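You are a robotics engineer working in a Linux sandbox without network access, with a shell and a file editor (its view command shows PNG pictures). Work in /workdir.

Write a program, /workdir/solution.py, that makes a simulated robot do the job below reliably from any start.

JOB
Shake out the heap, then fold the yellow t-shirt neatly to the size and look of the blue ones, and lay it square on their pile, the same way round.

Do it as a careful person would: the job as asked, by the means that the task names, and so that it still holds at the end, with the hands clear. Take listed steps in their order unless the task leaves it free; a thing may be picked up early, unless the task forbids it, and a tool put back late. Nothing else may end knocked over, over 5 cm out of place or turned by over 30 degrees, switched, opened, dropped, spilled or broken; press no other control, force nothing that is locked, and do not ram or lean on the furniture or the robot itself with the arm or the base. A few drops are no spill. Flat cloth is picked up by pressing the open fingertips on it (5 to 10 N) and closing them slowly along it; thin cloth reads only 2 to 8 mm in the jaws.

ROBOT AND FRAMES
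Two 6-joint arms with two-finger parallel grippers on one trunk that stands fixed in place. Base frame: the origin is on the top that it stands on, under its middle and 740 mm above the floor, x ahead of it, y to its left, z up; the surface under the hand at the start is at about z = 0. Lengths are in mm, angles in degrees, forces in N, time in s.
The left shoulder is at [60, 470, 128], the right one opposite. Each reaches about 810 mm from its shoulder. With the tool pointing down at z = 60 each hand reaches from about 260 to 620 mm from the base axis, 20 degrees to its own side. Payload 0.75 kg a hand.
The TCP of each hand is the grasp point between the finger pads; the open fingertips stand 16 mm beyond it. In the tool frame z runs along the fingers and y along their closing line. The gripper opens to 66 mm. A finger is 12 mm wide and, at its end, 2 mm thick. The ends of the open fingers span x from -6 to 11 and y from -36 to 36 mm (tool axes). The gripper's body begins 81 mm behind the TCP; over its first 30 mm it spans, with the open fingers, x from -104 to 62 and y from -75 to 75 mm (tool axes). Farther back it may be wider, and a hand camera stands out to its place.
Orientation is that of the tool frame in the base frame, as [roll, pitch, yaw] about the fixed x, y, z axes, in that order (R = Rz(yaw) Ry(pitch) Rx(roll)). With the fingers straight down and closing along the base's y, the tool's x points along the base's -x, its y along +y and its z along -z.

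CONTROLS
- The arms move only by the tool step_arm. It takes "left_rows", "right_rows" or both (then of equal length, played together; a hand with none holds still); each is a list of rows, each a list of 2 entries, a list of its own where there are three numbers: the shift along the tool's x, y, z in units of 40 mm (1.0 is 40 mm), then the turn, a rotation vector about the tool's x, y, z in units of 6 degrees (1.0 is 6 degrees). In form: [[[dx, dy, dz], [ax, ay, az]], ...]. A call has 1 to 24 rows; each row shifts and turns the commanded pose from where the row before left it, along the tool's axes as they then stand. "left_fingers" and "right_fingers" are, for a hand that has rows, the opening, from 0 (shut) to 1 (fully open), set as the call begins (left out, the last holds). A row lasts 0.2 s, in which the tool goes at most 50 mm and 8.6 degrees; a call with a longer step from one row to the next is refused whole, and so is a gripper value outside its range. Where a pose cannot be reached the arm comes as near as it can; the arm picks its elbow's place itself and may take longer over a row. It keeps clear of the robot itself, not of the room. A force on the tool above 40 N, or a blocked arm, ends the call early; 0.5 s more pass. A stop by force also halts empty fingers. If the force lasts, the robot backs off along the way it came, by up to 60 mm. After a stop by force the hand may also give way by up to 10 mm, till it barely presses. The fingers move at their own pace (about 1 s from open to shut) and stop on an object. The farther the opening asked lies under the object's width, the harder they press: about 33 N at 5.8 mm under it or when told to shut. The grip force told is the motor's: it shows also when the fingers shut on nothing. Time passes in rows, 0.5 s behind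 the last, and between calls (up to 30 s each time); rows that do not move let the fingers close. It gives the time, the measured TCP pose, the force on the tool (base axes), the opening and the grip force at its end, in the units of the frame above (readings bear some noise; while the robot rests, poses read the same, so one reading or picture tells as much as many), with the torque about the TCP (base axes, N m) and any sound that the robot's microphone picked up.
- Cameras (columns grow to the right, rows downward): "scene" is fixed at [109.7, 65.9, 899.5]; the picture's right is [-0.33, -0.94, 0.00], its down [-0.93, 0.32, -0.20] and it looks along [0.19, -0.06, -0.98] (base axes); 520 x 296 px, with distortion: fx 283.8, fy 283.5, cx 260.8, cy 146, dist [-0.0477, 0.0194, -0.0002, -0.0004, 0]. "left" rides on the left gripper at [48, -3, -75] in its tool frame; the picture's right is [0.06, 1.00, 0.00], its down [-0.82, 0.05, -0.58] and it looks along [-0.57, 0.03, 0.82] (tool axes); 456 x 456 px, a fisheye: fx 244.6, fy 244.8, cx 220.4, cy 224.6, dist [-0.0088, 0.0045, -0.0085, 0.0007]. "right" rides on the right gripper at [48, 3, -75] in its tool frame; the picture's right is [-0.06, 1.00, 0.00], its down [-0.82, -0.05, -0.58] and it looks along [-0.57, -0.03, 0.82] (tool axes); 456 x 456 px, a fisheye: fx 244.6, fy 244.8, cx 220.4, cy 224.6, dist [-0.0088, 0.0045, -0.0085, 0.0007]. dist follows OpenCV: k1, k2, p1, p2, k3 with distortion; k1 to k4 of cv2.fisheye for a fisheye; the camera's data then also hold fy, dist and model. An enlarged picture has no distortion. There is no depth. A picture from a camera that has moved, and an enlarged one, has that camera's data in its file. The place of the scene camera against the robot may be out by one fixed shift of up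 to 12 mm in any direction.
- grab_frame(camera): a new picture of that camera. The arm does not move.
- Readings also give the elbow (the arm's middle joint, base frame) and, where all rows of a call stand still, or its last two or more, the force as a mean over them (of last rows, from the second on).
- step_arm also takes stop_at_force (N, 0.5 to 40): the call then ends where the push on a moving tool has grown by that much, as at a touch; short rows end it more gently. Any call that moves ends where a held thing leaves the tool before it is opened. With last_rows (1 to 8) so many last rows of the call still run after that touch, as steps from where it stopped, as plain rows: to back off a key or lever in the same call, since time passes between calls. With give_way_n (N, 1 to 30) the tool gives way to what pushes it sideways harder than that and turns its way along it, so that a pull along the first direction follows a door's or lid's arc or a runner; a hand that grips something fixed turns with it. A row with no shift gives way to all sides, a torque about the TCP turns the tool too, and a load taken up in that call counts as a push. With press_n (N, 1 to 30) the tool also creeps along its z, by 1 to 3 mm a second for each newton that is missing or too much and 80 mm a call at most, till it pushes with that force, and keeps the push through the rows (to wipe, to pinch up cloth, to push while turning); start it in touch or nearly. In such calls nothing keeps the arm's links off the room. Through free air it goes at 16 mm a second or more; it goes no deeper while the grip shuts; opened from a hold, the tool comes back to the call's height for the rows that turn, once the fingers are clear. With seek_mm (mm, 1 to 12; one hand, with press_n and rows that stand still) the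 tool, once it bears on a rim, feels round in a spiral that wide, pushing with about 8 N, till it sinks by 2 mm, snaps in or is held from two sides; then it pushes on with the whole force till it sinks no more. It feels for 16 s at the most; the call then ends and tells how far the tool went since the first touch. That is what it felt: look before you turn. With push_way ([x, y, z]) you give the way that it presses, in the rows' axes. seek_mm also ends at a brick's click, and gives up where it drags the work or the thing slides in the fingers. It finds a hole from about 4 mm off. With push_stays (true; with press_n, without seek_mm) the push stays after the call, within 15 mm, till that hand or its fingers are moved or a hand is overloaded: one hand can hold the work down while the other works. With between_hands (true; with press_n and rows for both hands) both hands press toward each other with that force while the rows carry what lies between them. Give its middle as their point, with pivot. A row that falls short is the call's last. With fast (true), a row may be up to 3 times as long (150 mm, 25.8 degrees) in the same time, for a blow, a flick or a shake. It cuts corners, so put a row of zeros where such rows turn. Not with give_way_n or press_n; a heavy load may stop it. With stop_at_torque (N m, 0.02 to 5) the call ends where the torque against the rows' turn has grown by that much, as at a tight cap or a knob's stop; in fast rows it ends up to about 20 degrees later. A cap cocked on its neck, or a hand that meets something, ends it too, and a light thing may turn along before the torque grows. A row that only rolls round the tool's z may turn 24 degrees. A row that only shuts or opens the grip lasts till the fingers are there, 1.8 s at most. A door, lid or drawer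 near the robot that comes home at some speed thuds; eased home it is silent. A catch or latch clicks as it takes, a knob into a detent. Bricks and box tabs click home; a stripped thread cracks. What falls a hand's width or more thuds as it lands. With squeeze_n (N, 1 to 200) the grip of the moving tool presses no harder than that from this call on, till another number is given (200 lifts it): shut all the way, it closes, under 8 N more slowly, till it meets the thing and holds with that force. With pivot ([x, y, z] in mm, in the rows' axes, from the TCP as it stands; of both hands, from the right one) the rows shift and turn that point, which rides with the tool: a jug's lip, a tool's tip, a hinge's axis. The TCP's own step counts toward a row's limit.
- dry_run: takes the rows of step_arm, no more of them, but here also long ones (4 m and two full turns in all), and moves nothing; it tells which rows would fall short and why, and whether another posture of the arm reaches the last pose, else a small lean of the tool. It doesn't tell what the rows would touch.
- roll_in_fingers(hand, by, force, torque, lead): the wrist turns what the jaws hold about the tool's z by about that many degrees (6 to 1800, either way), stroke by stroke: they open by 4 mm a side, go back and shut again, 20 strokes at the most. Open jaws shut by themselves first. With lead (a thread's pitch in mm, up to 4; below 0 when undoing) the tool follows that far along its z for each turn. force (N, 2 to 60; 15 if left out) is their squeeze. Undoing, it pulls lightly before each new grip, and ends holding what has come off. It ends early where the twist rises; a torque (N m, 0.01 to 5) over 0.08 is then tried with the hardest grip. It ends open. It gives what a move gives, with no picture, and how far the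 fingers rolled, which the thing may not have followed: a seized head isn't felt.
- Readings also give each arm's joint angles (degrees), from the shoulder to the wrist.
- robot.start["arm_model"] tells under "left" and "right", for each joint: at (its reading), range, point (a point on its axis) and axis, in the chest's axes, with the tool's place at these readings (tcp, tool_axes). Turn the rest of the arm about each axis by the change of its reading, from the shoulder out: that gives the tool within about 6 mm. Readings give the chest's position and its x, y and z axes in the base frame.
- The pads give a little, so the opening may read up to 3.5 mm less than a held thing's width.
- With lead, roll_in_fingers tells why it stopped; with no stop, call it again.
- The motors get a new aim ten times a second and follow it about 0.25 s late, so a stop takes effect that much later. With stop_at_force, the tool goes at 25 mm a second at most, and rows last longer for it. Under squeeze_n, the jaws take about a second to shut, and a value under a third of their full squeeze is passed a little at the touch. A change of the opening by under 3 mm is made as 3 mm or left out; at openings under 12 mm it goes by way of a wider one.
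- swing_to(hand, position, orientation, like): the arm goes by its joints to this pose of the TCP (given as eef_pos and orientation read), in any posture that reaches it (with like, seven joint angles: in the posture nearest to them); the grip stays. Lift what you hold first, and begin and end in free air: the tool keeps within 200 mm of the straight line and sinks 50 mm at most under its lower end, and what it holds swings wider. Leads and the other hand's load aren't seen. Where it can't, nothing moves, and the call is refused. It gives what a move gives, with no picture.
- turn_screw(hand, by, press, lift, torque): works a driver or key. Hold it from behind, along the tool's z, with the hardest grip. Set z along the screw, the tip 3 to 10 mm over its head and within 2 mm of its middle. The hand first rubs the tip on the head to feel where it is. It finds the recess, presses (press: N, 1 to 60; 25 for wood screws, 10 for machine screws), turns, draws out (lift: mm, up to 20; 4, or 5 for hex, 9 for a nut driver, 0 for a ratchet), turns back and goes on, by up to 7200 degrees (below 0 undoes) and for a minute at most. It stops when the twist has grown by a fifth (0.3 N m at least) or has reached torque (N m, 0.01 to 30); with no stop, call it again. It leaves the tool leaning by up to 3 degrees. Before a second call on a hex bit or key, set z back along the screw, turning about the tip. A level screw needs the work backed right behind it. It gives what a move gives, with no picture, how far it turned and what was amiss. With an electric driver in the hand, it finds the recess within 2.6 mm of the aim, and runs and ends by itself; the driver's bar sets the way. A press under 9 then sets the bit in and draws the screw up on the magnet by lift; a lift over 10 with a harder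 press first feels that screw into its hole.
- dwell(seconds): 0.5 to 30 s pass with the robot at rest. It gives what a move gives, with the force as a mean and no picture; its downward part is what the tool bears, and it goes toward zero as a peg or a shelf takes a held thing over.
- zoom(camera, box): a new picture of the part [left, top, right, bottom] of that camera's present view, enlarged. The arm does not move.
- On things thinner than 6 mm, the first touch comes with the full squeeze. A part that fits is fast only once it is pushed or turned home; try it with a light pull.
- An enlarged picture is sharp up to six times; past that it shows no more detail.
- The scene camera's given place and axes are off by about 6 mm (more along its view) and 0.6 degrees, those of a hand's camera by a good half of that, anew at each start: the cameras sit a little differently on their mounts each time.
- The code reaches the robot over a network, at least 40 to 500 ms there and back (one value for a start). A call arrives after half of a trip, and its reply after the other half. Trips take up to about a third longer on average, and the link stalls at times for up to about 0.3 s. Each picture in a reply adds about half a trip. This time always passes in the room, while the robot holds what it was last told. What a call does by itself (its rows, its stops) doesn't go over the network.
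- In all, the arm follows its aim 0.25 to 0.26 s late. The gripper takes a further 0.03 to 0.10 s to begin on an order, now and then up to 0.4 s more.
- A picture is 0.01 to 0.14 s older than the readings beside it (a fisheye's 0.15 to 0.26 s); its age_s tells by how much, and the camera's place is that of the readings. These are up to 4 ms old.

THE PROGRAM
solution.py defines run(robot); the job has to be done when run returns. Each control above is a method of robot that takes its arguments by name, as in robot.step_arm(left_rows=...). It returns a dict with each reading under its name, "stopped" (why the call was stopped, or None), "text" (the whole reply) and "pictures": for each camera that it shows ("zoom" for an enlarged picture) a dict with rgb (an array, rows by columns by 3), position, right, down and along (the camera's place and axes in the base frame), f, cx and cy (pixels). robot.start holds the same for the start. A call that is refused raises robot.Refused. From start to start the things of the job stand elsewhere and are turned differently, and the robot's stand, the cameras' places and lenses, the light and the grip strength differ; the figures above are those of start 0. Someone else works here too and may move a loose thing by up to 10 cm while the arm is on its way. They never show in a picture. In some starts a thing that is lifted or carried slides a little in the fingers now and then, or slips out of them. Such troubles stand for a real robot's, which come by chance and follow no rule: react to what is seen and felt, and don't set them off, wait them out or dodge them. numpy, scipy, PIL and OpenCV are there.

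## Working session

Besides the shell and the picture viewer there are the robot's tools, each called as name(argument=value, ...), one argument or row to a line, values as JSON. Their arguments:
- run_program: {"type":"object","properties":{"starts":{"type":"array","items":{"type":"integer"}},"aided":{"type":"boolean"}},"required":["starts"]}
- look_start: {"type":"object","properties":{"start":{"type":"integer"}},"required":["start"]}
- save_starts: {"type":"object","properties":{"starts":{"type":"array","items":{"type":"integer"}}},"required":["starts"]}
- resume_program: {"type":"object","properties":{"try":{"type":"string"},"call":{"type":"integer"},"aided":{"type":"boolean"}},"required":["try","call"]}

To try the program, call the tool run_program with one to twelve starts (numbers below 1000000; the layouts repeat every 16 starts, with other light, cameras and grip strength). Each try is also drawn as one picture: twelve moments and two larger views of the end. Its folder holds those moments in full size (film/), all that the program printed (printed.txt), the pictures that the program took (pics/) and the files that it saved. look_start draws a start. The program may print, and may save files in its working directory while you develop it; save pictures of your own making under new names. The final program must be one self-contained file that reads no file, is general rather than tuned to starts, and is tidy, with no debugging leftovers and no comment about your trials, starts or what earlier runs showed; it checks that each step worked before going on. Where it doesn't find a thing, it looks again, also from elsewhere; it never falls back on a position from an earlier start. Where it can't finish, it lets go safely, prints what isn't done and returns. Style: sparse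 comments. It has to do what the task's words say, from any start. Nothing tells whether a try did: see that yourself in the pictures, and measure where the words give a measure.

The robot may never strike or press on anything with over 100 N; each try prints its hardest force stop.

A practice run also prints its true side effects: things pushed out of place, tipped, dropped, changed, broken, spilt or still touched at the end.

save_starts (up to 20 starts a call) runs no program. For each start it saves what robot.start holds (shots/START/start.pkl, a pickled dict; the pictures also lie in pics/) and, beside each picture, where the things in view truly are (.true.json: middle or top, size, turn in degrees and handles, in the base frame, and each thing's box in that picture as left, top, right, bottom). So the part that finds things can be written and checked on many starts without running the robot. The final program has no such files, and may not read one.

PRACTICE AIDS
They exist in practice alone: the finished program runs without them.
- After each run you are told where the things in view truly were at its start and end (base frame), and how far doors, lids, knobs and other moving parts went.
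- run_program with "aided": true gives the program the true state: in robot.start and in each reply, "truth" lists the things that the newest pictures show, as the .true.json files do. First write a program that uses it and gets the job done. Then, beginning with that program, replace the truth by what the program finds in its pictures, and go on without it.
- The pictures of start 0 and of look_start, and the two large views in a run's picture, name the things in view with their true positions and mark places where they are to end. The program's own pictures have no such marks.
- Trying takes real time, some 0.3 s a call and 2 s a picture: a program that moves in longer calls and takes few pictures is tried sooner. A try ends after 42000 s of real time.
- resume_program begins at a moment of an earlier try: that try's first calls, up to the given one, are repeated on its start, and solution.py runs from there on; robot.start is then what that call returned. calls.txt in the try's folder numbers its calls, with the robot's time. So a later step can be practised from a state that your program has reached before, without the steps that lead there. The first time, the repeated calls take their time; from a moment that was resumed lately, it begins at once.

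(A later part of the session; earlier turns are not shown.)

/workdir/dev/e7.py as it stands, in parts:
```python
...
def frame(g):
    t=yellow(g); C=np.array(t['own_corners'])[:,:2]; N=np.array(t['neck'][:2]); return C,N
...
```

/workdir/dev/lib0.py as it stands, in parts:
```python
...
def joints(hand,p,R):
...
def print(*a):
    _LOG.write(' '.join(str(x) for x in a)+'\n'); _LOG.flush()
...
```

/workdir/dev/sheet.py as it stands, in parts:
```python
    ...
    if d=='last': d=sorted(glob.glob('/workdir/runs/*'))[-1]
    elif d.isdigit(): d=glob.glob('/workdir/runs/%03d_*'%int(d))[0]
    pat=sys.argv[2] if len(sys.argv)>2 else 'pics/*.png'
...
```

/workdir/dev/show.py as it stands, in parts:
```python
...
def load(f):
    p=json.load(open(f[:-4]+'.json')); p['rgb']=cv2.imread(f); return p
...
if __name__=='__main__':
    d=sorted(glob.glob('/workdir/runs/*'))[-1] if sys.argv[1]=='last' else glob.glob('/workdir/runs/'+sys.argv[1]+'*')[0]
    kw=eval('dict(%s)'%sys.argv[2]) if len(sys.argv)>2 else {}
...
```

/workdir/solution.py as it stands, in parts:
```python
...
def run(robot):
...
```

View /workdir/tmp/m.png

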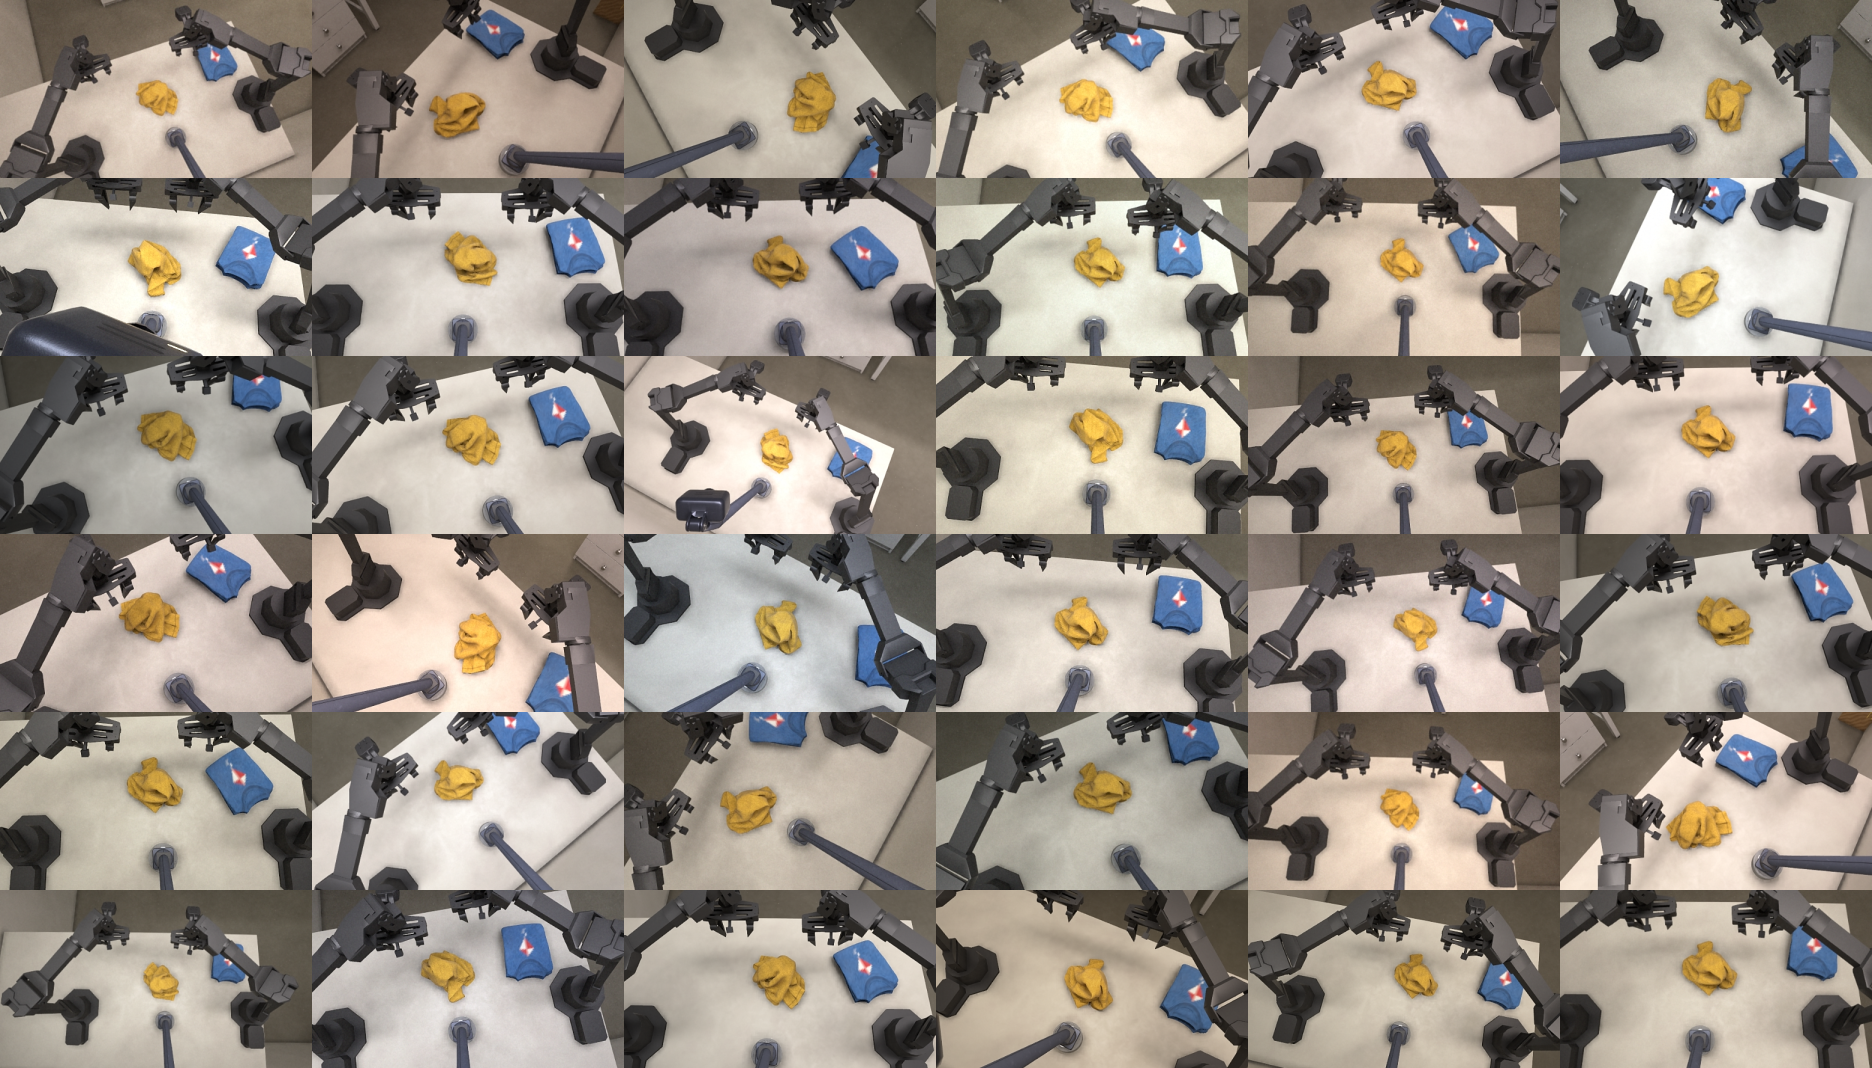

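```bash
mkdir -p /workdir/src; cd /workdir; cat > src/a_head.py <<'EOF'
"""Shake out a heaped yellow t-shirt, fold it like the blue ones and lay it on their pile.

Lengths are in mm and angles in degrees, in the base frame. Places of a hand are those of its fingertips.
"""
import cv2
import numpy as np
from scipy import ndimage, optimize
from scipy.spatial.transform import Rotation

HANDS = ("left", "right")


class Setback(Exception):
    """A step did not work; the hands let go and the robot looks again."""


def unit(v):
    v = np.asarray(v, float)
    return v / (np.linalg.norm(v) + 1e-9)


def heading(v):
    return np.degrees(np.arctan2(v[1], v[0]))


def along(angle):
    return np.array([np.cos(np.radians(angle)), np.sin(np.radians(angle))])


def wrap(angle, period=360.0):
    return (angle + period / 2) % period - period / 2


def distance(a, b):
    return float(np.linalg.norm(np.asarray(a)[:2] - np.asarray(b)[:2]))

EOF
cat > src/b_arms.py <<'EOF'

# ---------------------------------------------------------------- arms

SHOULDER = {"left": np.array([60.0, 470.0, 128.0]), "right": np.array([60.0, -470.0, 128.0])}
UPPER_ARM, FOREARM, WRIST_TO_TIP, TCP_TO_TIP = 306.0, 300.0, 216.0, 16.0
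NEAREST = 206.0
ROW_TURN = 8.2
PARK = {"left": (270.0, 500.0, 170.0), "right": (270.0, -500.0, 210.0)}


def bearing(hand, tips):
    d = np.asarray(tips, float)[..., :2] - SHOULDER[hand][:2]
    return np.degrees(np.arctan2(d[..., 1], d[..., 0]))


def least_lean(hand, tips):
    """How far the tool must lean away from its shoulder to reach each place; 180 where nothing does."""
    d = np.atleast_2d(tips) - SHOULDER[hand]
    lean = np.radians(np.arange(131.0))
    out = np.hypot(d[:, :1], d[:, 1:2]) - WRIST_TO_TIP * np.sin(lean)
    up = d[:, 2:] + WRIST_TO_TIP * np.cos(lean)
    span = np.hypot(out, up)
    cosine = (UPPER_ARM ** 2 + span ** 2 - FOREARM ** 2) / (2 * UPPER_ARM * span)
    upper = np.arctan2(up, out) + np.arccos(np.clip(cosine, -1, 1))
    fore = np.arctan2(up - UPPER_ARM * np.sin(upper), out - UPPER_ARM * np.cos(upper))
    ok = (span < 586) & (upper > np.radians(13)) & (fore - lean < np.radians(27))
    return np.where(ok.any(1), ok.argmax(1), 180.0)


def tool_poses(hand, tips, leans, yaws, twists):
    """TCP places and tool rotations for rows of fingertip places, leans, yaws and small extra turns."""
    out = bearing(hand, tips)
    turns = Rotation.from_rotvec(twists) * Rotation.from_euler(
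        "ZYZ", np.c_[out, 180 - leans, np.clip(out - yaws, -162, 162)], degrees=True)
    return tips - turns.apply([0, 0, TCP_TO_TIP]), turns


class Arms:
    """Moves the fingertips along ways given in the scene camera's frame."""

    def __init__(self, robot):
        self.robot = robot
        self.readings = dict(robot.start)
        self.offset = {h: np.zeros(3) for h in HANDS}
        self.command = {h: self.pose(h) for h in HANDS}
        self.yaw = {h: heading(-self.pose(h)[1].apply([1, 0, 0])) for h in HANDS}

    def pose(self, hand):
        return (np.array(self.readings[hand + "_eef_pos"], float),
                Rotation.from_euler("xyz", self.readings[hand + "_orientation"], degrees=True))

    def tip(self, hand, commanded=False):
        tcp, turn = self.command[hand] if commanded else self.pose(hand)
        return tcp + turn.apply([0, 0, TCP_TO_TIP]) - self.offset[hand]

    def width(self, hand):
        return self.readings[hand + "_grip_width"]

    def play(self, poses, fingers=None, **options):
        count = len(next(iter(poses.values())))
        for first in range(0, count, 24):
            call = dict(options)
            for hand, path in poses.items():
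                call[hand + "_rows"] = [self._row(hand, *pose) for pose in path[first:first + 24]]
                if fingers is not None:
                    call[hand + "_fingers"] = fingers
            reply = self.robot.step_arm(**call)
            self.readings.update(reply)
            trouble = reply["stopped"] or next((k for k in reply if "out of reach" in k), None)
            for hand in poses:
                if trouble or "press_n" in options or np.linalg.norm(self.tip(hand) - self.tip(hand, True)) > 40:
                    self.command[hand] = self.pose(hand)
            if trouble:
                raise Setback(trouble)

    def _row(self, hand, tcp, turn):
        last_tcp, last_turn = self.command[hand]
        self.command[hand] = (tcp, turn)
        return [(last_turn.inv().apply(tcp - last_tcp) / 40).tolist(),
                ((last_turn.inv() * turn).as_rotvec(degrees=True) / 6).tolist()]

    def stay(self, hands, rows=1, fingers=None, **options):
        self.play({h: [self.command[h]] * rows for h in hands}, fingers, **options)

    def move(self, ways, yaws=None, fingers=None, pace=48.0, rest=0, **options):
        """Take each hand through its list of places, in step, turning it to its yaw on the way."""
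        ways = {h: np.vstack([self.tip(h, True), way]) + self.offset[h] for h, way in ways.items()}
        legs = np.max([np.linalg.norm(np.diff(way, axis=0), axis=1) for way in ways.values()], axis=0)
        knots = np.r_[0, np.cumsum(legs + 0.01)]
        share = np.linspace(0, 1, int(knots[-1] / 6) + 20)
        tracks, effort = {}, 1e-6
        for hand, way in ways.items():
            tips = np.stack([np.interp(share * knots[-1], knots, column) for column in way.T], axis=1)
            out = tips[:, :2] - SHOULDER[hand][:2]
            tips[:, :2] += out * np.maximum(NEAREST / np.linalg.norm(out, axis=1, keepdims=True) - 1, 0)
            tips[0] = way[0]
            leans = least_lean(hand, tips)
            if leans[1:].max() > 130:
                raise Setback(f"the {hand} hand cannot reach {way[-1].round()}")
            leans[0] = leans[1]
            yaw = self.yaw[hand] + share * ((yaws or self.yaw)[hand] - self.yaw[hand])
            first = tool_poses(hand, tips[:1], leans[:1], yaw[:1], np.zeros((1, 3)))[1][0]
            twists = np.outer(1 - share, (self.command[hand][1] * first.inv()).as_rotvec())
            tracks[hand] = np.c_[tips, leans, yaw, twists]
            tcps, turns = tool_poses(hand, tips, leans, yaw, twists)
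            effort = np.maximum(effort, np.linalg.norm(np.diff(tcps, axis=0), axis=1) / pace)
            effort = np.maximum(effort, np.degrees((turns[:-1].inv() * turns[1:]).magnitude()) / ROW_TURN)
        effort = np.r_[0, np.cumsum(effort)]
        marks = np.r_[np.linspace(0, effort[-1], int(effort[-1]) + 2)[1:], [effort[-1]] * rest]
        poses = {}
        for hand, track in tracks.items():
            rows = np.stack([np.interp(marks, effort, column) for column in track.T], axis=1)
            tcps, turns = tool_poses(hand, rows[:, :3], rows[:, 3], rows[:, 4], rows[:, 5:])
            poses[hand] = [(tcps[i], turns[i]) for i in range(len(marks))]
            self.yaw[hand] = rows[-1, 4]
        self.play(poses, fingers, **options)

    def shake(self, hands, stroke):
        swings = (0.8, 1.0, 0.2, 0.0, 0.8, 1.0, 0.2, 0.0, 0.0)
        self.play({h: [(self.command[h][0] + k * np.asarray(stroke), self.command[h][1]) for k in swings]
                   for h in hands}, fast=True)

    def park(self, hands=HANDS):
        ways = {}
        for hand in hands:
            x, y, z = self.tip(hand)
            if distance((x, y), PARK[hand]) > 30:
                ways[hand] = [(x, y, max(z, 110)), PARK[hand]]
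        if ways:
            self.move(ways, {"left": -30.0, "right": 30.0})

EOF
cat > src/c_view.py <<'EOF'

# ---------------------------------------------------------------- pictures

CELL = 2.0
WORK_AREA = (-80, 600, -320, 560)


def project(picture, points):
    """Pixels of base-frame points, and whether each lies in the picture."""
    d = np.asarray(points, float) - np.asarray(picture["position"])
    x, y, z = (d @ np.asarray(picture[axis]) for axis in ("right", "down", "along"))
    k = picture.get("dist")
    if picture.get("model") == "fisheye":
        r = np.hypot(x, y) + 1e-9
        angle = np.arctan2(r, z)
        scale = angle * np.polyval([*k[::-1], 1], angle ** 2) / r
        u, v, seen = x * scale, y * scale, angle < 0.98
    else:
        u, v = x / np.maximum(z, 1), y / np.maximum(z, 1)
        r2 = u * u + v * v
        seen = r2 < 2.5
        if k is not None and len(k):
            scale = 1 + k[0] * r2 + k[1] * r2 ** 2 + k[4] * r2 ** 3
            u, v = (u * scale + 2 * k[2] * u * v + k[3] * (r2 + 2 * u * u),
                    v * scale + k[2] * (r2 + 2 * v * v) + 2 * k[3] * u * v)
    u, v = u * picture["f"] + picture["cx"], v * picture.get("fy", picture["f"]) + picture["cy"]
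    rows, columns = picture["rgb"].shape[:2]
    return u, v, seen & (u > 1) & (v > 1) & (u < columns - 2) & (v < rows - 2)


def largest_part(mask):
    labels, count = ndimage.label(mask)
    if not count:
        return mask
    return ndimage.binary_fill_holes(labels == np.bincount(labels[mask]).argmax())


class TopView:
    """A picture laid onto a level plane; cell (i, j) lies at origin + CELL * (i, j)."""

    def __init__(self, picture, area=WORK_AREA, height=4.0):
        self.origin = np.array([area[0], area[2]], float)
        x, y = np.meshgrid(np.arange(area[0], area[1], CELL), np.arange(area[2], area[3], CELL), indexing="ij")
        self.places = np.stack([x, y], axis=-1)
        self.points = np.dstack([x, y, np.full_like(x, height)])
        u, v, self.seen = project(picture, self.points)
        self.rgb = cv2.remap(picture["rgb"], u.astype("f4"), v.astype("f4"), cv2.INTER_LINEAR)
        self.rgb[~self.seen] = 0

    def colour(self, hues, saturation):
        hue, sat, value = cv2.split(cv2.cvtColor(cv2.GaussianBlur(self.rgb, (3, 3), 0), cv2.COLOR_RGB2HSV))
        return (hue >= hues[0]) & (hue <= hues[1]) & (sat > saturation) & (value > 35) & self.seen

    def yellow(self):
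        return largest_part(self.colour((13, 32), 112) | self.red())

    def red(self):
        return self.colour((0, 8), 110) | self.colour((172, 180), 110)

    def blue(self):
        return largest_part(self.colour((98, 118), 75))

    def at(self, image, places, outside=0.0):
        cells = (np.asarray(places, float) - self.origin) / CELL
        return ndimage.map_coordinates(image.astype("f4"), np.moveaxis(cells, -1, 0), order=1, cval=outside)


def hand_view(picture, pose, area, height):
    """The top view from a hand's camera, without what the fingers hide."""
    view = TopView(picture, area, height)
    tcp, turn = pose
    camera = turn.inv().apply(np.asarray(picture["position"]) - tcp)
    rays = (view.points - tcp) @ turn.as_matrix() - camera
    x, y, _ = np.moveaxis(camera + rays * (TCP_TO_TIP - camera[2]) / np.maximum(rays[..., 2:], 1), -1, 0)
    view.seen &= x > 15 - 0.3 * np.maximum(np.abs(y) - 30, 0)
    return view

EOF
cat > dev/mock.py <<'EOF'
import sys,pickle,json,numpy as np,importlib.util,os,time
from scipy.spatial.transform import Rotation as Rot
src=open('/workdir/dev/lib0.py').read().split('class Rig')[0]; exec(src)
class Mock:
    class Refused(Exception): pass
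    def __init__(s,n=0):
        s.start=pickle.load(open(f'/workdir/shots/{n}/start.pkl','rb')); s.r={k:v for k,v in s.start.items() if k!='pictures'}
        s.truth=json.load(open(f'/workdir/shots/{n}/pics/000_scene.true.json'))['things']; s.start['truth']=s.truth; s.r['truth']=s.truth
        s.c={h:(np.array(s.r[h+'_eef_pos'],float),Rot.from_euler('xyz',s.r[h+'_orientation'],degrees=True)) for h in HANDS}; s.t=0; s.n=0
    def step_arm(s,**k):
        s.n+=1; assert s.n<900
        L={len(k[h+'_rows']) for h in HANDS if h+'_rows' in k}; assert len(L)==1 and 1<=min(L)<=24,L
        s.t+=0.7+0.2*min(L); m=3 if k.get('fast') else 1
        for h in HANDS:
            p,R=s.c[h]
            for i,(d,a) in enumerate(k.get(h+'_rows',[])):
                assert np.linalg.norm(d)*40<=50*m and np.linalg.norm(a)*6<=8.6*m,(d,a)
                p=p+R.apply(d)*40; R=R*Rot.from_rotvec(np.array(a)*6,degrees=True); q=joints(h,p,R.as_matrix())
                if not(190<q['D']<600 and q['q2']<68 and -100<q['q6']<122 and abs(q['q7'])<172): print('MOCK unreachable',s.n,h,i,p.round(),{a:round(b) for a,b in q.items()})
            if 'press_n' in k and h+'_rows' in k and p[2]<45: p=np.array([p[0],p[1],16.])
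            s.c[h]=(p,R); s.r[h+'_eef_pos']=p.tolist(); s.r[h+'_orientation']=R.as_euler('xyz',degrees=True).tolist()
            s.r[h+'_force']=[0,0,11 if 'press_n' in k else 0]
            if h+'_fingers' in k: s.r[h+'_grip_width']=max(3.5,66*k[h+'_fingers'])
        s.r['time_s']=round(s.t,1)
        return dict(s.r,stopped=None,text='')
    def dwell(s,seconds): return dict(s.r,stopped=None,text='')
    def grab_frame(s,camera): return dict(pictures={camera:s.start['pictures'][camera]},truth=s.truth,stopped=None)
    def zoom(s,camera,box): return dict(pictures={'zoom':s.start['pictures'][camera]},truth=s.truth,stopped=None)
if __name__=='__main__':
    n=int(sys.argv[1]) if len(sys.argv)>1 else 0
    d=f'/workdir/tmp/mock_start{n}'; os.makedirs(d,exist_ok=True); os.chdir(d); open('log.txt','w')
    sp=importlib.util.spec_from_file_location('sol','/workdir/solution.py'); M=importlib.util.module_from_spec(sp); sp.loader.exec_module(M)
    r=Mock(n); t=time.time(); M.run(r); print('mock done',r.n,'calls',round(r.t),'s; cpu',round(time.time()-t,1))
EOF
```

```text
(no output)
```

```bash
cd /workdir; cat > src/e_hands.py <<'EOF'

# ---------------------------------------------------------------- handling cloth

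OPENING = 0.6
PRESS = 6.0
HOVER = 34.0
MAST_CLEARANCE = 150.0


def grip_yaw(hand, place, wanted):
    """The yaw nearest to the wanted one at which both fingertips lie level and the hand clears the mast."""
    out = float(bearing(hand, place))
    if least_lean(hand, [*place, 8.0])[0] > 3:
        return out
    if np.linalg.norm(place) < MAST_CLEARANCE - 25:
        wanted = heading(place)
    return out + wrap(wanted - out, 180)


def register(seen_by_hand, scene, cloth, place):
    """The shift that lays the hand's view of the cloth on the scene camera's, and how well they then agree."""
    span = 24
    weight = np.exp(-np.sum((seen_by_hand.places - place) ** 2, axis=-1) / (2 * 60.0 ** 2)) * seen_by_hand.seen
    patch = (np.where(seen_by_hand.yellow(), 1, -1) * weight).astype("f4")
    cells = np.moveaxis(np.indices(np.add(patch.shape, 2 * span)), 0, -1) - span
    known = scene.at(np.where(cloth, 1, -1) * scene.seen, seen_by_hand.origin + CELL * cells)
    score = cv2.matchTemplate(known, patch, cv2.TM_CCORR)
    shifts = CELL * (np.moveaxis(np.indices(score.shape), 0, -1) - span)
    best = np.unravel_index((score - 0.4 * np.sum(shifts ** 2, axis=-1)).argmax(), score.shape)
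    possible = cv2.matchTemplate(np.abs(known), np.abs(patch), cv2.TM_CCORR)[best]
    return shifts[best], score[best] / (possible + 1)


class Handler:
    """Looks at the shirt, pinches it and lays it out."""

    def __init__(self, robot):
        self.robot = robot
        self.arms = Arms(robot)
        self.scene = self.cloth = None
        for hand in HANDS:
            self.arms.offset[hand][2] = 3.0

    def look(self):
        """Take an enlarged scene picture of the work area."""
        whole = self.robot.start["pictures"]["scene"]
        u, v, _ = project(whole, [(x, y, 0) for x in (-30, 560) for y in (-230, 430)])
        rows, columns = whole["rgb"].shape[:2]
        box = np.clip([u.min(), v.min(), u.max(), v.max()], 0, [columns, rows] * 2).astype(int).tolist()
        self.scene = TopView(self.robot.zoom(camera="scene", box=box)["pictures"]["zoom"])
        self.cloth = self.scene.yellow()
        if self.cloth.sum() * CELL ** 2 < 6000:
            raise Setback("the yellow shirt is not in sight")
        return self.scene.places[self.cloth]

    def hand_look(self, hand, area, height):
        picture = dict(self.robot.grab_frame(camera=hand)["pictures"][hand])
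        picture["position"] = np.asarray(picture["position"]) - self.arms.offset[hand]
        tcp, turn = self.arms.pose(hand)
        return hand_view(picture, (tcp - self.arms.offset[hand], turn), area, height)

    def inside(self, place, depth=17.0):
        """The place that lies so deep in the cloth from its outline nearest to the given place."""
        points = self.scene.places[self.cloth]
        edge = points[np.linalg.norm(points - place, axis=1).argmin()]
        return edge + depth * unit(points[np.linalg.norm(points - edge, axis=1) < 45].mean(0) - edge)

    def sight(self, hand, place, height):
        """Correct the hand's offset by what its camera sees around the place."""
        view = self.hand_look(hand, (place[0] - 130, place[0] + 130, place[1] - 130, place[1] + 130), height)
        shift, agreement = register(view, self.scene, self.cloth, place)
        log("sight", hand, place.round(), shift, round(agreement, 3), self.arms.offset[hand].round(1), view=view)
        if agreement > 0.85:
            self.arms.offset[hand][:2] -= shift
        return agreement

    def pinch(self, grips, opening=OPENING, height=0.0, travel=100.0):
        """Pinch the cloth; grips gives each hand's place and wanted yaw."""
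        arms, ways, yaws = self.arms, {}, {}
        for hand, (place, wanted) in grips.items():
            yaws[hand] = grip_yaw(hand, place, wanted)
            behind = place + 30 * along(yaws[hand]) * (least_lean(hand, [*place + 30 * along(yaws[hand]), 8])[0] < 25)
            x, y, z = arms.tip(hand)
            ways[hand] = [(x, y, max(z, travel - 30)), (*behind, travel), (*behind, HOVER + height)]
        arms.move(ways, yaws, opening, rest=1)
        for hand, (place, _) in grips.items():
            self.sight(hand, place, 4.0 + height)
        lag = {h: arms.tip(h, True) - arms.tip(h) for h in grips}
        arms.move({h: [(*grips[h][0] + lag[h][:2], 18 + height), (*grips[h][0] + lag[h][:2], 8 + height)]
                   for h in grips}, pace=25)
        self.press(list(grips))
        if not height:
            for hand in grips:
                arms.offset[hand][2] += np.clip(arms.tip(hand)[2], -8, 8) / 2
        self.close(list(grips))
        empty = [h for h in grips if arms.width(h) < 1.0]
        if empty:
            raise Setback(f"the {empty[0]} hand caught no cloth")

    def close(self, hands):
        self.arms.stay(hands, 1, 0.0, press_n=PRESS)

    def press(self, hands):
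        arms = self.arms
        for rows in (4, 3, 3, 4):
            before = {h: arms.tip(h)[2] for h in hands}
            arms.stay(hands, rows, press_n=PRESS)
            if all(arms.readings[h + "_force"][2] > 8 or before[h] - arms.tip(h)[2] < 2 for h in hands):
                return

    def release(self, hands=HANDS):
        self.arms.stay(hands, 1, OPENING)

    def trail(self, place, shake=True):
        """Hang the shirt from one place, shake it and draw it out straight; the left hand keeps hold."""
        arms = self.arms
        centre = self.scene.places[self.cloth].mean(0)
        self.pinch({"left": (place, heading(place - centre))}, travel=140)
        arms.move({"left": [(*place, 130), (230, -60, 420), (190, -115, 540)]}, {"left": -78.0})
        if shake:
            arms.shake(["left"], (130, 40, -25))
        arms.move({"left": [(260, 70, 380), (330, 260, 170), (390, 390, 70), (425, 470, 35)]}, {"left": -20.0})

    def spread(self, ends, yaws, shake=True):
        """Hang the shirt between both hands, shake it and draw it flat toward the robot, to the given ends."""
        arms = self.arms
        rise = (ends["right"][0] - ends["left"][0]) / 2
        near = (ends["right"][0] + ends["left"][0]) / 2

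        def way(*stations):
            return {h: [(x + (ends[h][0] - near) * (1 - up), ends[h][1], z + sign * rise * up)
                        for x, z, up in stations] for h, sign in zip(HANDS, (1, -1))}

        lift = way((470, 300, 0.7), (515, 440, 1))
        for hand in HANDS:
            lift[hand].insert(0, arms.tip(hand) + (0, 0, 70))
        arms.move(lift, yaws)
        if shake:
            arms.shake(HANDS, (-120, 0, -20))
        arms.move(way((500, 370, 1), (400, 240, 0.8), (near + 190, 120, 0.4), (near + 100, 50, 0.1),
                      (near + 45, 22, 0), (near, 12, 0)))

    def turn_over(self, targets, arch=0.72):
        """Carry what the hands hold over an arch to the targets."""
        ways = {}
        for hand, target in targets.items():
            start = self.arms.tip(hand)[:2]
            radius = distance(start, target) / 2
            ways[hand] = [(*start + (target - start) * part, 16 + radius * arch * high)
                          for part, high in ((0.1, 0.5), (0.35, 1), (0.62, 1), (0.87, 0.52), (1, 0))]
        self.arms.move(ways, pace=36)

EOF
cat > dev/devlog.py <<'EOF'
import os,time,pickle
_LOG=open('log.txt','a'); _N=[0]; _REC=[]
START=int(os.getcwd().split('start')[-1])
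def log(*a,view=None,marks=()):
    if view is not None:
        _N[0]+=1; im=view.rgb[...,::-1].copy(); im[~view.seen]//=3; k=2 if im.shape[0]<200 else 1
        im=cv2.resize(im,None,fx=k,fy=k)
        for m in marks:
            q=((np.atleast_2d(m)[:,:2]-view.origin)/CELL*k)[:,::-1].round().astype(int)
            if len(q)==1: cv2.circle(im,tuple(q[0].tolist()),3,(255,0,0),-1)
            else: cv2.polylines(im,[q],True,(255,0,0),1)
        cv2.imwrite(f'v{_N[0]:02d}_{a[0]}.png',im[::-1,::-1]); a=(f'<v{_N[0]:02d}>',)+a
    _LOG.write(' '.join(str(x) for x in a)+'\n'); _LOG.flush()
class Spy:
    def __init__(s,robot):
        s.robot=robot; s.start=robot.start; s.Refused=robot.Refused; s.n=0; s.truth=robot.start.get('truth'); s.t0=time.time(); s.last=dict(robot.start)
    def __getattr__(s,name):
        f=getattr(s.robot,name)
        def call(**k):
            t=time.time(); r=f(**k); s.n+=1
            if r.get('truth'): s.truth=r['truth']
            if name=='step_arm':
                s.last=r; hs=[h for h in HANDS if h+'_rows' in k]
                o=f"  [{s.n} t={r['time_s']} +{time.time()-t:.0f}] {len(k[hs[0]+'_rows'])}r {'P' if 'press_n' in k else ''}{'F' if k.get('fast') else ''}"
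                for h in hs: o+=f" {h[0].upper()}{np.round(r[h+'_eef_pos']).astype(int)} F{np.round(r[h+'_force']).astype(int)} w{r[h+'_grip_width']} g{r.get(h+'_grip_force')}"
                log(o, r['stopped'] or '')
            elif r.get('pictures'):
                _REC.append(dict(n=s.n,name=name,k=k,pic=next(iter(r['pictures'].values())),truth=r.get('truth'),v=_N[0],read={a:b for a,b in s.last.items() if 'eef' in a or 'orient' in a}))
                pickle.dump(_REC,open('rec.pkl','wb'))
            return r
        return call
    def yellow(s):
        return next((t for t in s.truth or [] if 'yellow' in t['name']),None)
    def tell(s):
        t=s.yellow()
        if t: log('    truth',{k:np.array(t[k]).astype(int if k!='lies_open' else float).tolist() for k in ('own_corners','neck','lies_open','top_z','corners') if k in t})
EOF
cat > dev/x1.py <<'EOF'
XC,YC=255.,330.
def at(u,v): return np.array([XC-u,YC-v])
def see(H,tag):
    P=H.look(); t=H.robot.yellow(); log(tag,'area',int(len(P)*4/100),view=H.scene,marks=[c for c in t['own_corners']]); H.robot.tell(); return P
def protrusion(H):
    m=H.cloth.astype('u1'); k=cv2.getStructuringElement(cv2.MORPH_ELLIPSE,(45,45))
    core=cv2.morphologyEx(m,cv2.MORPH_OPEN,k)>0
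    d=ndimage.distance_transform_edt(~core)*H.cloth*(np.linalg.norm(H.scene.places,axis=-1)>105)
    return H.scene.places[np.unravel_index(d.argmax(),d.shape)]
def far_end(H,P,frm):
    return H.inside(P[np.linalg.norm(P-frm[:2],axis=1).argmax()])
def diagonal(H):
    A=H.arms; P=see(H,'rope'); a=A.tip('left'); e=far_end(H,P,a); L=min(distance(a,e),505); log('length',distance(a,e))
    a0=heading(a[:2]-e); H.pinch({'right':(e,a0)})
    dx=max(0,min(130,(L-400)*1.4)); ends={'right':np.array([110,-120.]),'left':np.array([110+dx,-120+np.sqrt(L*L-dx*dx)])}
    H.spread(ends,{'left':-60.,'right':70.}); H.release(); A.park()
def exposed(H,c):
    d=ndimage.distance_transform_edt(H.cloth)*CELL
    return H.scene.at(d,np.array([c[:2]]))[0]<16 and c[2]<25
def side(H,S,K,shake):
    A=H.arms; a0=heading(S-K); ends={'left':at(228,125),'right':at(146,428)}; a1=heading(ends['left']-ends['right'])
    H.pinch({'left':(S,a0-a1-90),'right':(K,a0-a1+90)})
    yaws={h:np.clip(A.yaw[h]+wrap(a1-a0),*r) for h,r in (('left',(-150,40)),('right',(-40,150)))}
    H.spread(ends,yaws,shake); H.release(); A.park()
def unfold(H):
    A=H.arms; A.park(); see(H,'heap')
    H.trail(H.inside(protrusion(H))); P=see(H,'rope'); e=far_end(H,P,A.tip('left')); H.release(['left'])
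    H.trail(e,False); diagonal(H)
def flatten(H):
    A=H.arms; lays=0
    for cycle in range(6):
        try:
            P=see(H,'laid'); t=H.robot.yellow(); C=np.array(t['own_corners'],float); c=C[:,:2]
            back=np.sum(c[:,0]*np.roll(c[:,1],-1)-c[:,1]*np.roll(c[:,0],-1))<0
            if lays and back and t['lies_open']>=0.9: return True
            for s,k in ((2,1),(3,0)):
                if exposed(H,C[s]) and exposed(H,C[k]) and C[s,1]>C[k,1]+40 and distance(C[s],C[k])>180:
                    log('side',s); side(H,H.inside(c[s]),H.inside(c[k]),t['lies_open']<.8); lays+=1; break
            else:
                s=max((2,3),key=lambda s:exposed(H,C[s])*1000+C[s,0]); log('sleeve',s,exposed(H,C[s]))
                H.trail(H.inside(c[s]) if exposed(H,C[s]) else H.inside(protrusion(H)),False); diagonal(H)
        except Setback as e:
            log('SETBACK',e); H.release(); A.park()
def folds(H):
    A=H.arms; t=H.robot.yellow(); c=np.array(t['own_corners'])[:,:2]; N=np.array(t['neck'][:2]); v=unit((c[0]+c[1])/2-N); u=np.array([v[1],-v[0]]); O=N-17*v
    E=90; k=8; a=heading(u)
    for sg,s,h in ((1,2,1),(-1,3,0)):
        S=H.inside(c[s],20); K=H.inside(c[h],20); H.pinch({'left':(S,a+90),'right':(K,a+90)})
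        to=lambda p:p-sg*u*(2*(sg*(p-O)@u-E)-k)
        H.turn_over({'left':to(S),'right':to(K)}); H.release(); A.park(); see(H,'side')
    P=H.scene.places[H.cloth]; pu=(P-O)@u; pv=(P-O)@v; um=np.median(pu); mid=np.abs(pu-um)<15; v0,v1=pv[mid].min(),pv[mid].max(); log('strip',np.percentile(pu,[1,99]),v0,v1)
    collar=START%2==0
    G=O+u*um+v*(v0+16 if collar else v1-16); T=O+u*um+v*(v1-33 if collar else v0+10)
    H.pinch({'left':(G,a+(90 if START%4<2 else 0))}); H.turn_over({'left':T}); H.release(['left']); A.park(); P=see(H,'half')
    pu=(P-O)@u; pv=(P-O)@v; um=np.median(pu); mid=np.abs(pu-um)<40; log('pack',np.percentile(pu,[1,99]),pv.min(),pv.max())
    G=O+u*um+v*(pv[mid].min()+18 if collar else pv[mid].max()-18)
    pile=max((t for t in H.robot.start['truth'] if 'blue' in t['name']),key=lambda t:t['centre'][2]); n=along(pile['yaw']-90); pc=np.array(pile['centre'][:2])
    H.pinch({'right':(G,a+(90 if START%8<4 else 0))},opening=.75,height=6)
    turn=wrap(heading(n)-heading(-v)); y=A.yaw['right']+turn
    A.move({'right':[(*(G+(v*50 if collar else -v*50)),110),(*(G+(v*120 if collar else -v*120)),260)]})
    A.move({'right':[(*(pc-n*110),310)]},{'right':y}); H.robot.grab_frame(camera='scene')
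    A.move({'right':[(*(pc-n*70),250),(*(pc+n*10),140),(*(pc+n*65),80),(*(pc+n*96),56)]},pace=36); H.release(['right'])
    A.move({'right':[(*(pc+n*96),130),(*(pc+n*60),260)]},{'right':heading(n)},rest=1)
    log('pile',pile,view=H.hand_look('right',(pc[0]-190,pc[0]+190,pc[1]-190,pc[1]+190),45)); H.robot.tell()
def run(robot):
    H=Handler(Spy(robot))
    if START%3==1: H.close=lambda hands:(H.arms.stay(hands,5,0.,press_n=PRESS))
    if START%3==2: H.close=lambda hands:H.arms.play({h:[(H.arms.command[h][0]-[0,0,2],H.arms.command[h][1])]*3 for h in hands},0.)
    try: unfold(H)
    except Setback as e: log('SETBACK',e); H.release(); H.arms.park()
    if flatten(H) or 'mock' in os.getcwd():
        try: folds(H)
        except Setback as e: log('SETBACK',e); H.release(); H.arms.park()
EOF
cat src/a_head.py dev/devlog.py src/b_arms.py src/c_view.py src/e_hands.py dev/x1.py > solution.py; python3 dev/mock.py 0; head -50 tmp/mock_start0/log.txt | cut -c1-170
```

```text
mock done 144 calls 352 s; cpu 1.3
  [1 t=2.3 +0] 8r  L[270 500 189] F[0 0 0] w66.1 g0.1 R[ 270 -500  229] F[0 0 0] w66.1 g0.1 
<v01> heap area 290
    truth {'own_corners': [[220, 96, 1], [228, 24, 1], [126, -32, 1], [301, 72, 1]], 'neck': [202, -67, 5], 'lies_open': 0.21, 'top_z': 111, 'corners': [[324, 88, 4], [27
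  [3 t=6.2 +0] 16r  L[112 -45  53] F[0 0 0] w39.6 g0.1 
<v02> sight left [139. -31.] [0. 0.] 0.987 [0. 0. 3.]
  [5 t=7.3 +0] 2r  L[139 -31  27] F[0 0 0] w39.6 g0.1 
  [6 t=8.8 +0] 4r P L[139 -31  16] F[ 0  0 11] w39.6 g0.1 
  [7 t=9.7 +0] 1r P L[139 -31  16] F[ 0  0 11] w3.5 g0.1 
  [8 t=13.8 +0] 17r  L[187 -99 543] F[0 0 0] w3.5 g0.1 
  [9 t=16.3 +0] 9r F L[187 -99 543] F[0 0 0] w3.5 g0.1 
  [10 t=21.2 +0] 21r  L[425 470  52] F[0 0 0] w3.5 g0.1 
<v03> rope area 290
    truth {'own_corners': [[220, 96, 1], [228, 24, 1], [126, -32, 1], [301, 72, 1]], 'neck': [202, -67, 5], 'lies_open': 0.21, 'top_z': 111, 'corners': [[324, 88, 4], [27
  [12 t=22.1 +0] 1r  L[425 470  52] F[0 0 0] w39.6 g0.1 
  [13 t=26.6 +0] 19r  L[171 -88  51] F[0 0 0] w39.6 g0.1 
<v04> sight left [186. -62.] [2. 0.] 0.873 [0.  0.  1.5]
  [15 t=27.7 +0] 2r  L[184 -62  25] F[0 0 0] w39.6 g0.1 
  [16 t=29.2 +0] 4r P L[184 -62  16] F[ 0  0 11] w39.6 g0.1 
  [17 t=30.1 +0] 1r P L[184 -62  16] F[ 0  0 11] w3.5 g0.1 
  [18 t=33.8 +0] 15r  L[185 -99 543] F[0 0 0] w3.5 g0.1 
  [19 t=38.7 +0] 21r  L[423 470  52] F[0 0 0] w3.5 g0.1 
<v05> rope area 290
    truth {'own_corners': [[220, 96, 1], [228, 24, 1], [126, -32, 1], [301, 72, 1]], 'neck': [202, -67, 5], 'lies_open': 0.21, 'top_z': 111, 'corners': [[324, 88, 4], [27
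length 582.6998023768951
  [21 t=42.0 +0] 13r  R[199 -34  53] F[0 0 0] w39.6 g0.1 
<v06> sight right [186. -62.] [12.  4.] 0.941 [0. 0. 3.]
  [23 t=43.3 +0] 3r  R[174 -66  27] F[0 0 0] w39.6 g0.1 
  [24 t=44.8 +0] 4r P R[174 -66  16] F[ 0  0 11] w39.6 g0.1 
  [25 t=45.7 +0] 1r P R[174 -66  16] F[ 0  0 11] w3.5 g0.1 
  [26 t=49.6 +0] 16r  L[507 369 390] F[0 0 0] w3.5 g0.1 R[ 491 -133  512] F[0 0 0] w3.5 g0.1 
  [27 t=52.1 +0] 9r F L[507 369 390] F[0 0 0] w3.5 g0.1 R[ 491 -133  512] F[0 0 0] w3.5 g0.1 
  [28 t=56.4 +0] 18r  L[239 368  29] F[0 0 0] w3.5 g0.1 R[  98 -124   29] F[0 0 0] w3.5 g0.1 
  [29 t=57.3 +0] 1r  L[239 368  29] F[0 0 0] w39.6 g0.1 R[  98 -124   29] F[0 0 0] w39.6 g0.1 
  [30 t=60.4 +0] 12r  L[268 500 187] F[0 0 0] w39.6 g0.1 R[ 263 -505  228] F[0 0 0] w39.6 g0.1 
<v07> laid area 290
    truth {'own_corners': [[220, 96, 1], [228, 24, 1], [126, -32, 1], [301, 72, 1]], 'neck': [202, -67, 5], 'lies_open': 0.21, 'top_z': 111, 'corners': [[324, 88, 4], [27
sleeve 2 True
  [32 t=64.3 +0] 16r  L[115 -45  51] F[0 0 0] w39.6 g0.1 
<v08> sight left [143. -30.] [0. 0.] 0.989 [-2.   0.   0.8]
  [34 t=65.4 +0] 2r  L[141 -30  25] F[0 0 0] w39.6 g0.1 
  [35 t=66.9 +0] 4r P L[141 -30  16] F[ 0  0 11] w39.6 g0.1 
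  [36 t=67.8 +0] 1r P L[141 -30  16] F[ 0  0 11] w3.5 g0.1 
  [37 t=71.9 +0] 17r  L[185 -99 542] F[0 0 0] w3.5 g0.1 
  [38 t=76.8 +0] 21r  L[423 470  51] F[0 0 0] w3.5 g0.1 
<v09> rope area 290
    truth {'own_corners': [[220, 96, 1], [228, 24, 1], [126, -32, 1], [301, 72, 1]], 'neck': [202, -67, 5], 'lies_open': 0.21, 'top_z': 111, 'corners': [[324, 88, 4], [27
length 582.6998023768949
  [40 t=80.1 +0] 13r  R[187 -38  51] F[0 0 0] w39.6 g0.1 
<v10> sight right [186. -62.] [2. 2.] 0.945 [-12.   -4.    1.5]
  [42 t=81.2 +0] 2r  R[172 -68  25] F[0 0 0] w39.6 g0.1 
```

```bash
cd /workdir; sed -i "s/^    if flatten(H) or 'mock'/    if START==12: return see(H,'laid')\n    if flatten(H) or 'mock'/" dev/x1.py; cat > dev/build.sh <<'EOF'
#!/bin/bash
cd /workdir; cat src/a_head.py dev/devlog.py src/[b-y]_*.py dev/$1.py > solution.py
EOF
chmod +x dev/build.sh; dev/build.sh x1; cat > dev/vs.py <<'EOF'
import sys,glob,cv2,numpy as np,os,re
# usage: vs.py run [starts|all] [regex] [height]
run=sys.argv[1]
if run=='last': run=sorted(glob.glob('/workdir/runs/*'))[-1].split('/')[-1][:3]
ds=sorted(glob.glob('/workdir/runs/%03d_*'%int(run)),key=lambda d:int(d.split('start')[-1]))
if len(sys.argv)>2 and sys.argv[2]!='all': ds=[d for d in ds if d.split('start')[-1] in sys.argv[2].split(',')]
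pat=sys.argv[3] if len(sys.argv)>3 else '.'; h=int(sys.argv[4]) if len(sys.argv)>4 else 260
sl=sys.argv[5] if len(sys.argv)>5 else ':'
W=1990; rows=[]; row=[]; w=0
for d in ds:
    fs=[f for f in sorted(glob.glob(d+'/v[0-9]*.png')) if re.search(pat,os.path.basename(f))]; fs=eval('fs[%s]'%sl)
    for f in fs:
        im=cv2.imread(f)
        if im.shape[:2]==(340,440): im=im[15:315,25:395]
        im=cv2.resize(im,(int(im.shape[1]*h/im.shape[0]),h),interpolation=cv2.INTER_AREA)
        cv2.putText(im,d.split('start')[-1]+' '+os.path.basename(f)[1:-4],(3,13),0,0.45,(0,0,255),1,cv2.LINE_AA)
        if w+im.shape[1]>W: rows.append(row); row=[]; w=0
        row.append(im); w+=im.shape[1]
    if len(sys.argv)>6 and row: rows.append(row); row=[]; w=0
if row: rows.append(row)
rows=[np.hstack(r) for r in rows]; W=max(r.shape[1] for r in rows)
im=np.vstack([np.pad(r,((0,2),(0,W-r.shape[1]),(0,0))) for r in rows]); cv2.imwrite('/workdir/tmp/m.png',im); print(im.shape)
EOF
```

```text
(no output)
```

run_program(
  starts=[12],
  aided=true,
)

```text
start 12: the program ran to its end; ended at 76 s after 31 calls; force stops 0; side effects: none; picture: runs/013_start12/film.png
truly, at the start (base frame, mm): yellow t-shirt middle [224.0, 17.0, 32.0], its own corners (two of the hem, then the upper outer ends) [[220.0, 96.0, 1.0], [228.0, 24.0, 1.0], [126.0, -32.0, 1.0], [301.0, 72.0, 1.0]], the middle of its top edge [202.0, -67.0, 5.0], 21% lying open; folded blue t-shirt middle [323.0, -369.0, 31.0], turned 72.0 degrees; folded blue t-shirt middle [313.0, -370.0, 10.0], turned 69.0 degrees
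truly, at the end (base frame, mm): yellow t-shirt middle [248.0, 109.0, 7.0], its own corners (two of the hem, then the upper outer ends) [[310.0, 48.0, 2.0], [111.0, -126.0, 11.0], [427.0, -28.0, 9.0], [146.0, 341.0, 15.0]], the middle of its top edge [367.0, 225.0, 2.0], 64% lying open; folded blue t-shirt middle [323.0, -369.0, 31.0], turned 72.0 degrees; folded blue t-shirt middle [313.0, -370.0, 10.0], turned 69.0 degrees
```

```bash
cd /workdir; cut -c1-190 $(ls -d runs/* | tail -1)/log.txt; python3 dev/vs.py last all . 330
```

```text
  [1 t=2.8 +2] 10r  L[271 498 189] F[4 0 2] w66.0 g0.1 R[ 270 -498  227] F[2 0 3] w66.0 g0.1 
<v01> heap area 292
    truth {'own_corners': [[220, 96, 1], [228, 24, 1], [126, -32, 1], [301, 72, 1]], 'neck': [202, -67, 5], 'lies_open': 0.21, 'top_z': 111, 'corners': [[324, 88, 4], [275, 118, 4], [107, -3
  [3 t=7.6 +3] 17r  L[ 98 -52  57] F[0 0 2] w40.0 g0.1 
<v02> sight left [121. -36.] [ 0. -6.] 0.977 [0. 0. 3.]
  [5 t=9.5 +3] 2r  L[116 -30  21] F[ 0 -9  0] w40.0 g0.6 
  [6 t=11.2 +15] 4r P L[117 -33  20] F[-1 -4  8] w39.8 g0.0 
  [7 t=12.7 +14] 1r P L[119 -33  20] F[ 1 -4  7] w2.6 g33.2 
  [8 t=17.1 +35] 17r  L[192 -99 529] F[ 0  4 -4] w2.4 g32.4 
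  [9 t=19.8 +22] 9r F L[ 186 -100  531] F[-1  8 -8] w2.4 g32.9 
  [10 t=25.0 +42] 21r  L[418 474  46] F[-6 -1 -1] w2.3 g33.4 
<v03> rope area 540
    truth {'own_corners': [[199, 78, 2], [266, 211, 9], [408, 479, 35], [292, 49, 4]], 'neck': [256, 302, 2], 'lies_open': 0.39, 'top_z': 45, 'corners': [[426, 471, 35], [394, 486, 34], [195
  [12 t=27.1 +13] 1r  L[419 474  46] F[-4  1 -1] w39.3 g0.1 
  [13 t=31.0 +3] 15r  L[299  28  54] F[1 1 2] w39.3 g0.1 
<v04> sight left [301.  50.] [2. 6.] 0.968 [0.  6.  3.6]
  [15 t=32.9 +4] 2r  L[296  47  20] F[ 3 -7  2] w39.2 g0.1 
  [16 t=34.6 +13] 4r P L[297  46  19] F[ 1 -4 10] w39.0 g0.1 
  [17 t=36.3 +13] 1r P L[304  49  20] F[ 2 -2  9] w3.4 g32.7 
  [18 t=40.3 +30] 15r  L[ 184 -102  533] F[-1  8 -6] w3.3 g33.0 
  [19 t=45.4 +42] 21r  L[411 467  48] F[-5  0  0] w3.2 g33.0 
<v05> rope area 688
    truth {'own_corners': [[318, 150, 22], [220, 22, 2], [243, 96, 6], [410, 467, 38]], 'neck': [209, 329, 4], 'lies_open': 0.46, 'top_z': 50, 'corners': [[416, 466, 41], [223, 383, 2], [220
length 470.1117625927946
  [21 t=49.9 +37] 15r  R[237  62  59] F[1 1 2] w40.0 g0.0 
<v06> sight right [221.  37.] [-10.   8.] 0.99 [0. 0. 3.]
  [23 t=51.7 +14] 2r  R[227  32  19] F[ 3 10  0] w40.0 g0.0 
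  [24 t=53.4 +19] 4r P R[228  34  18] F[2 8 6] w40.0 g0.1 
  [25 t=59.3 +62] 1r P R[228  35  18] F[0 2 8] w3.0 g9.3 
  [26 t=63.4 +32] 16r  L[508 336 393] F[ 7 -4  5] w3.2 g33.0 R[ 516 -127  472] F[ 2  3 -2] w2.8 g9.3 
  [27 t=66.3 +22] 9r F L[501 342 402] F[-8  1 -8] w3.2 g32.9 R[ 509 -133  484] F[-8 -3 -7] w2.8 g8.4 
  [28 t=70.6 +31] 17r  L[211 332  30] F[ 3 -3  0] w3.2 g32.4 R[ 125 -130   23] F[ 1  6 -1] w2.8 g8.4 
  [29 t=72.2 +12] 1r  L[210 332  30] F[ 2 -4 -2] w39.2 g0.0 R[ 125 -131   23] F[ 1  4 -2] w39.7 g0.0 
  [30 t=75.3 +14] 11r  L[261 496 185] F[-2 -1 -3] w39.2 g0.0 R[ 277 -507  220] F[-4  0 -3] w39.7 g0.1 
<v07> laid area 946
    truth {'own_corners': [[310, 48, 2], [111, -126, 11], [427, -28, 9], [146, 341, 15]], 'neck': [367, 225, 2], 'lies_open': 0.64, 'top_z': 31, 'corners': [[345, 277, 2], [141, 350, 22], [1
(664, 1881, 3)
```

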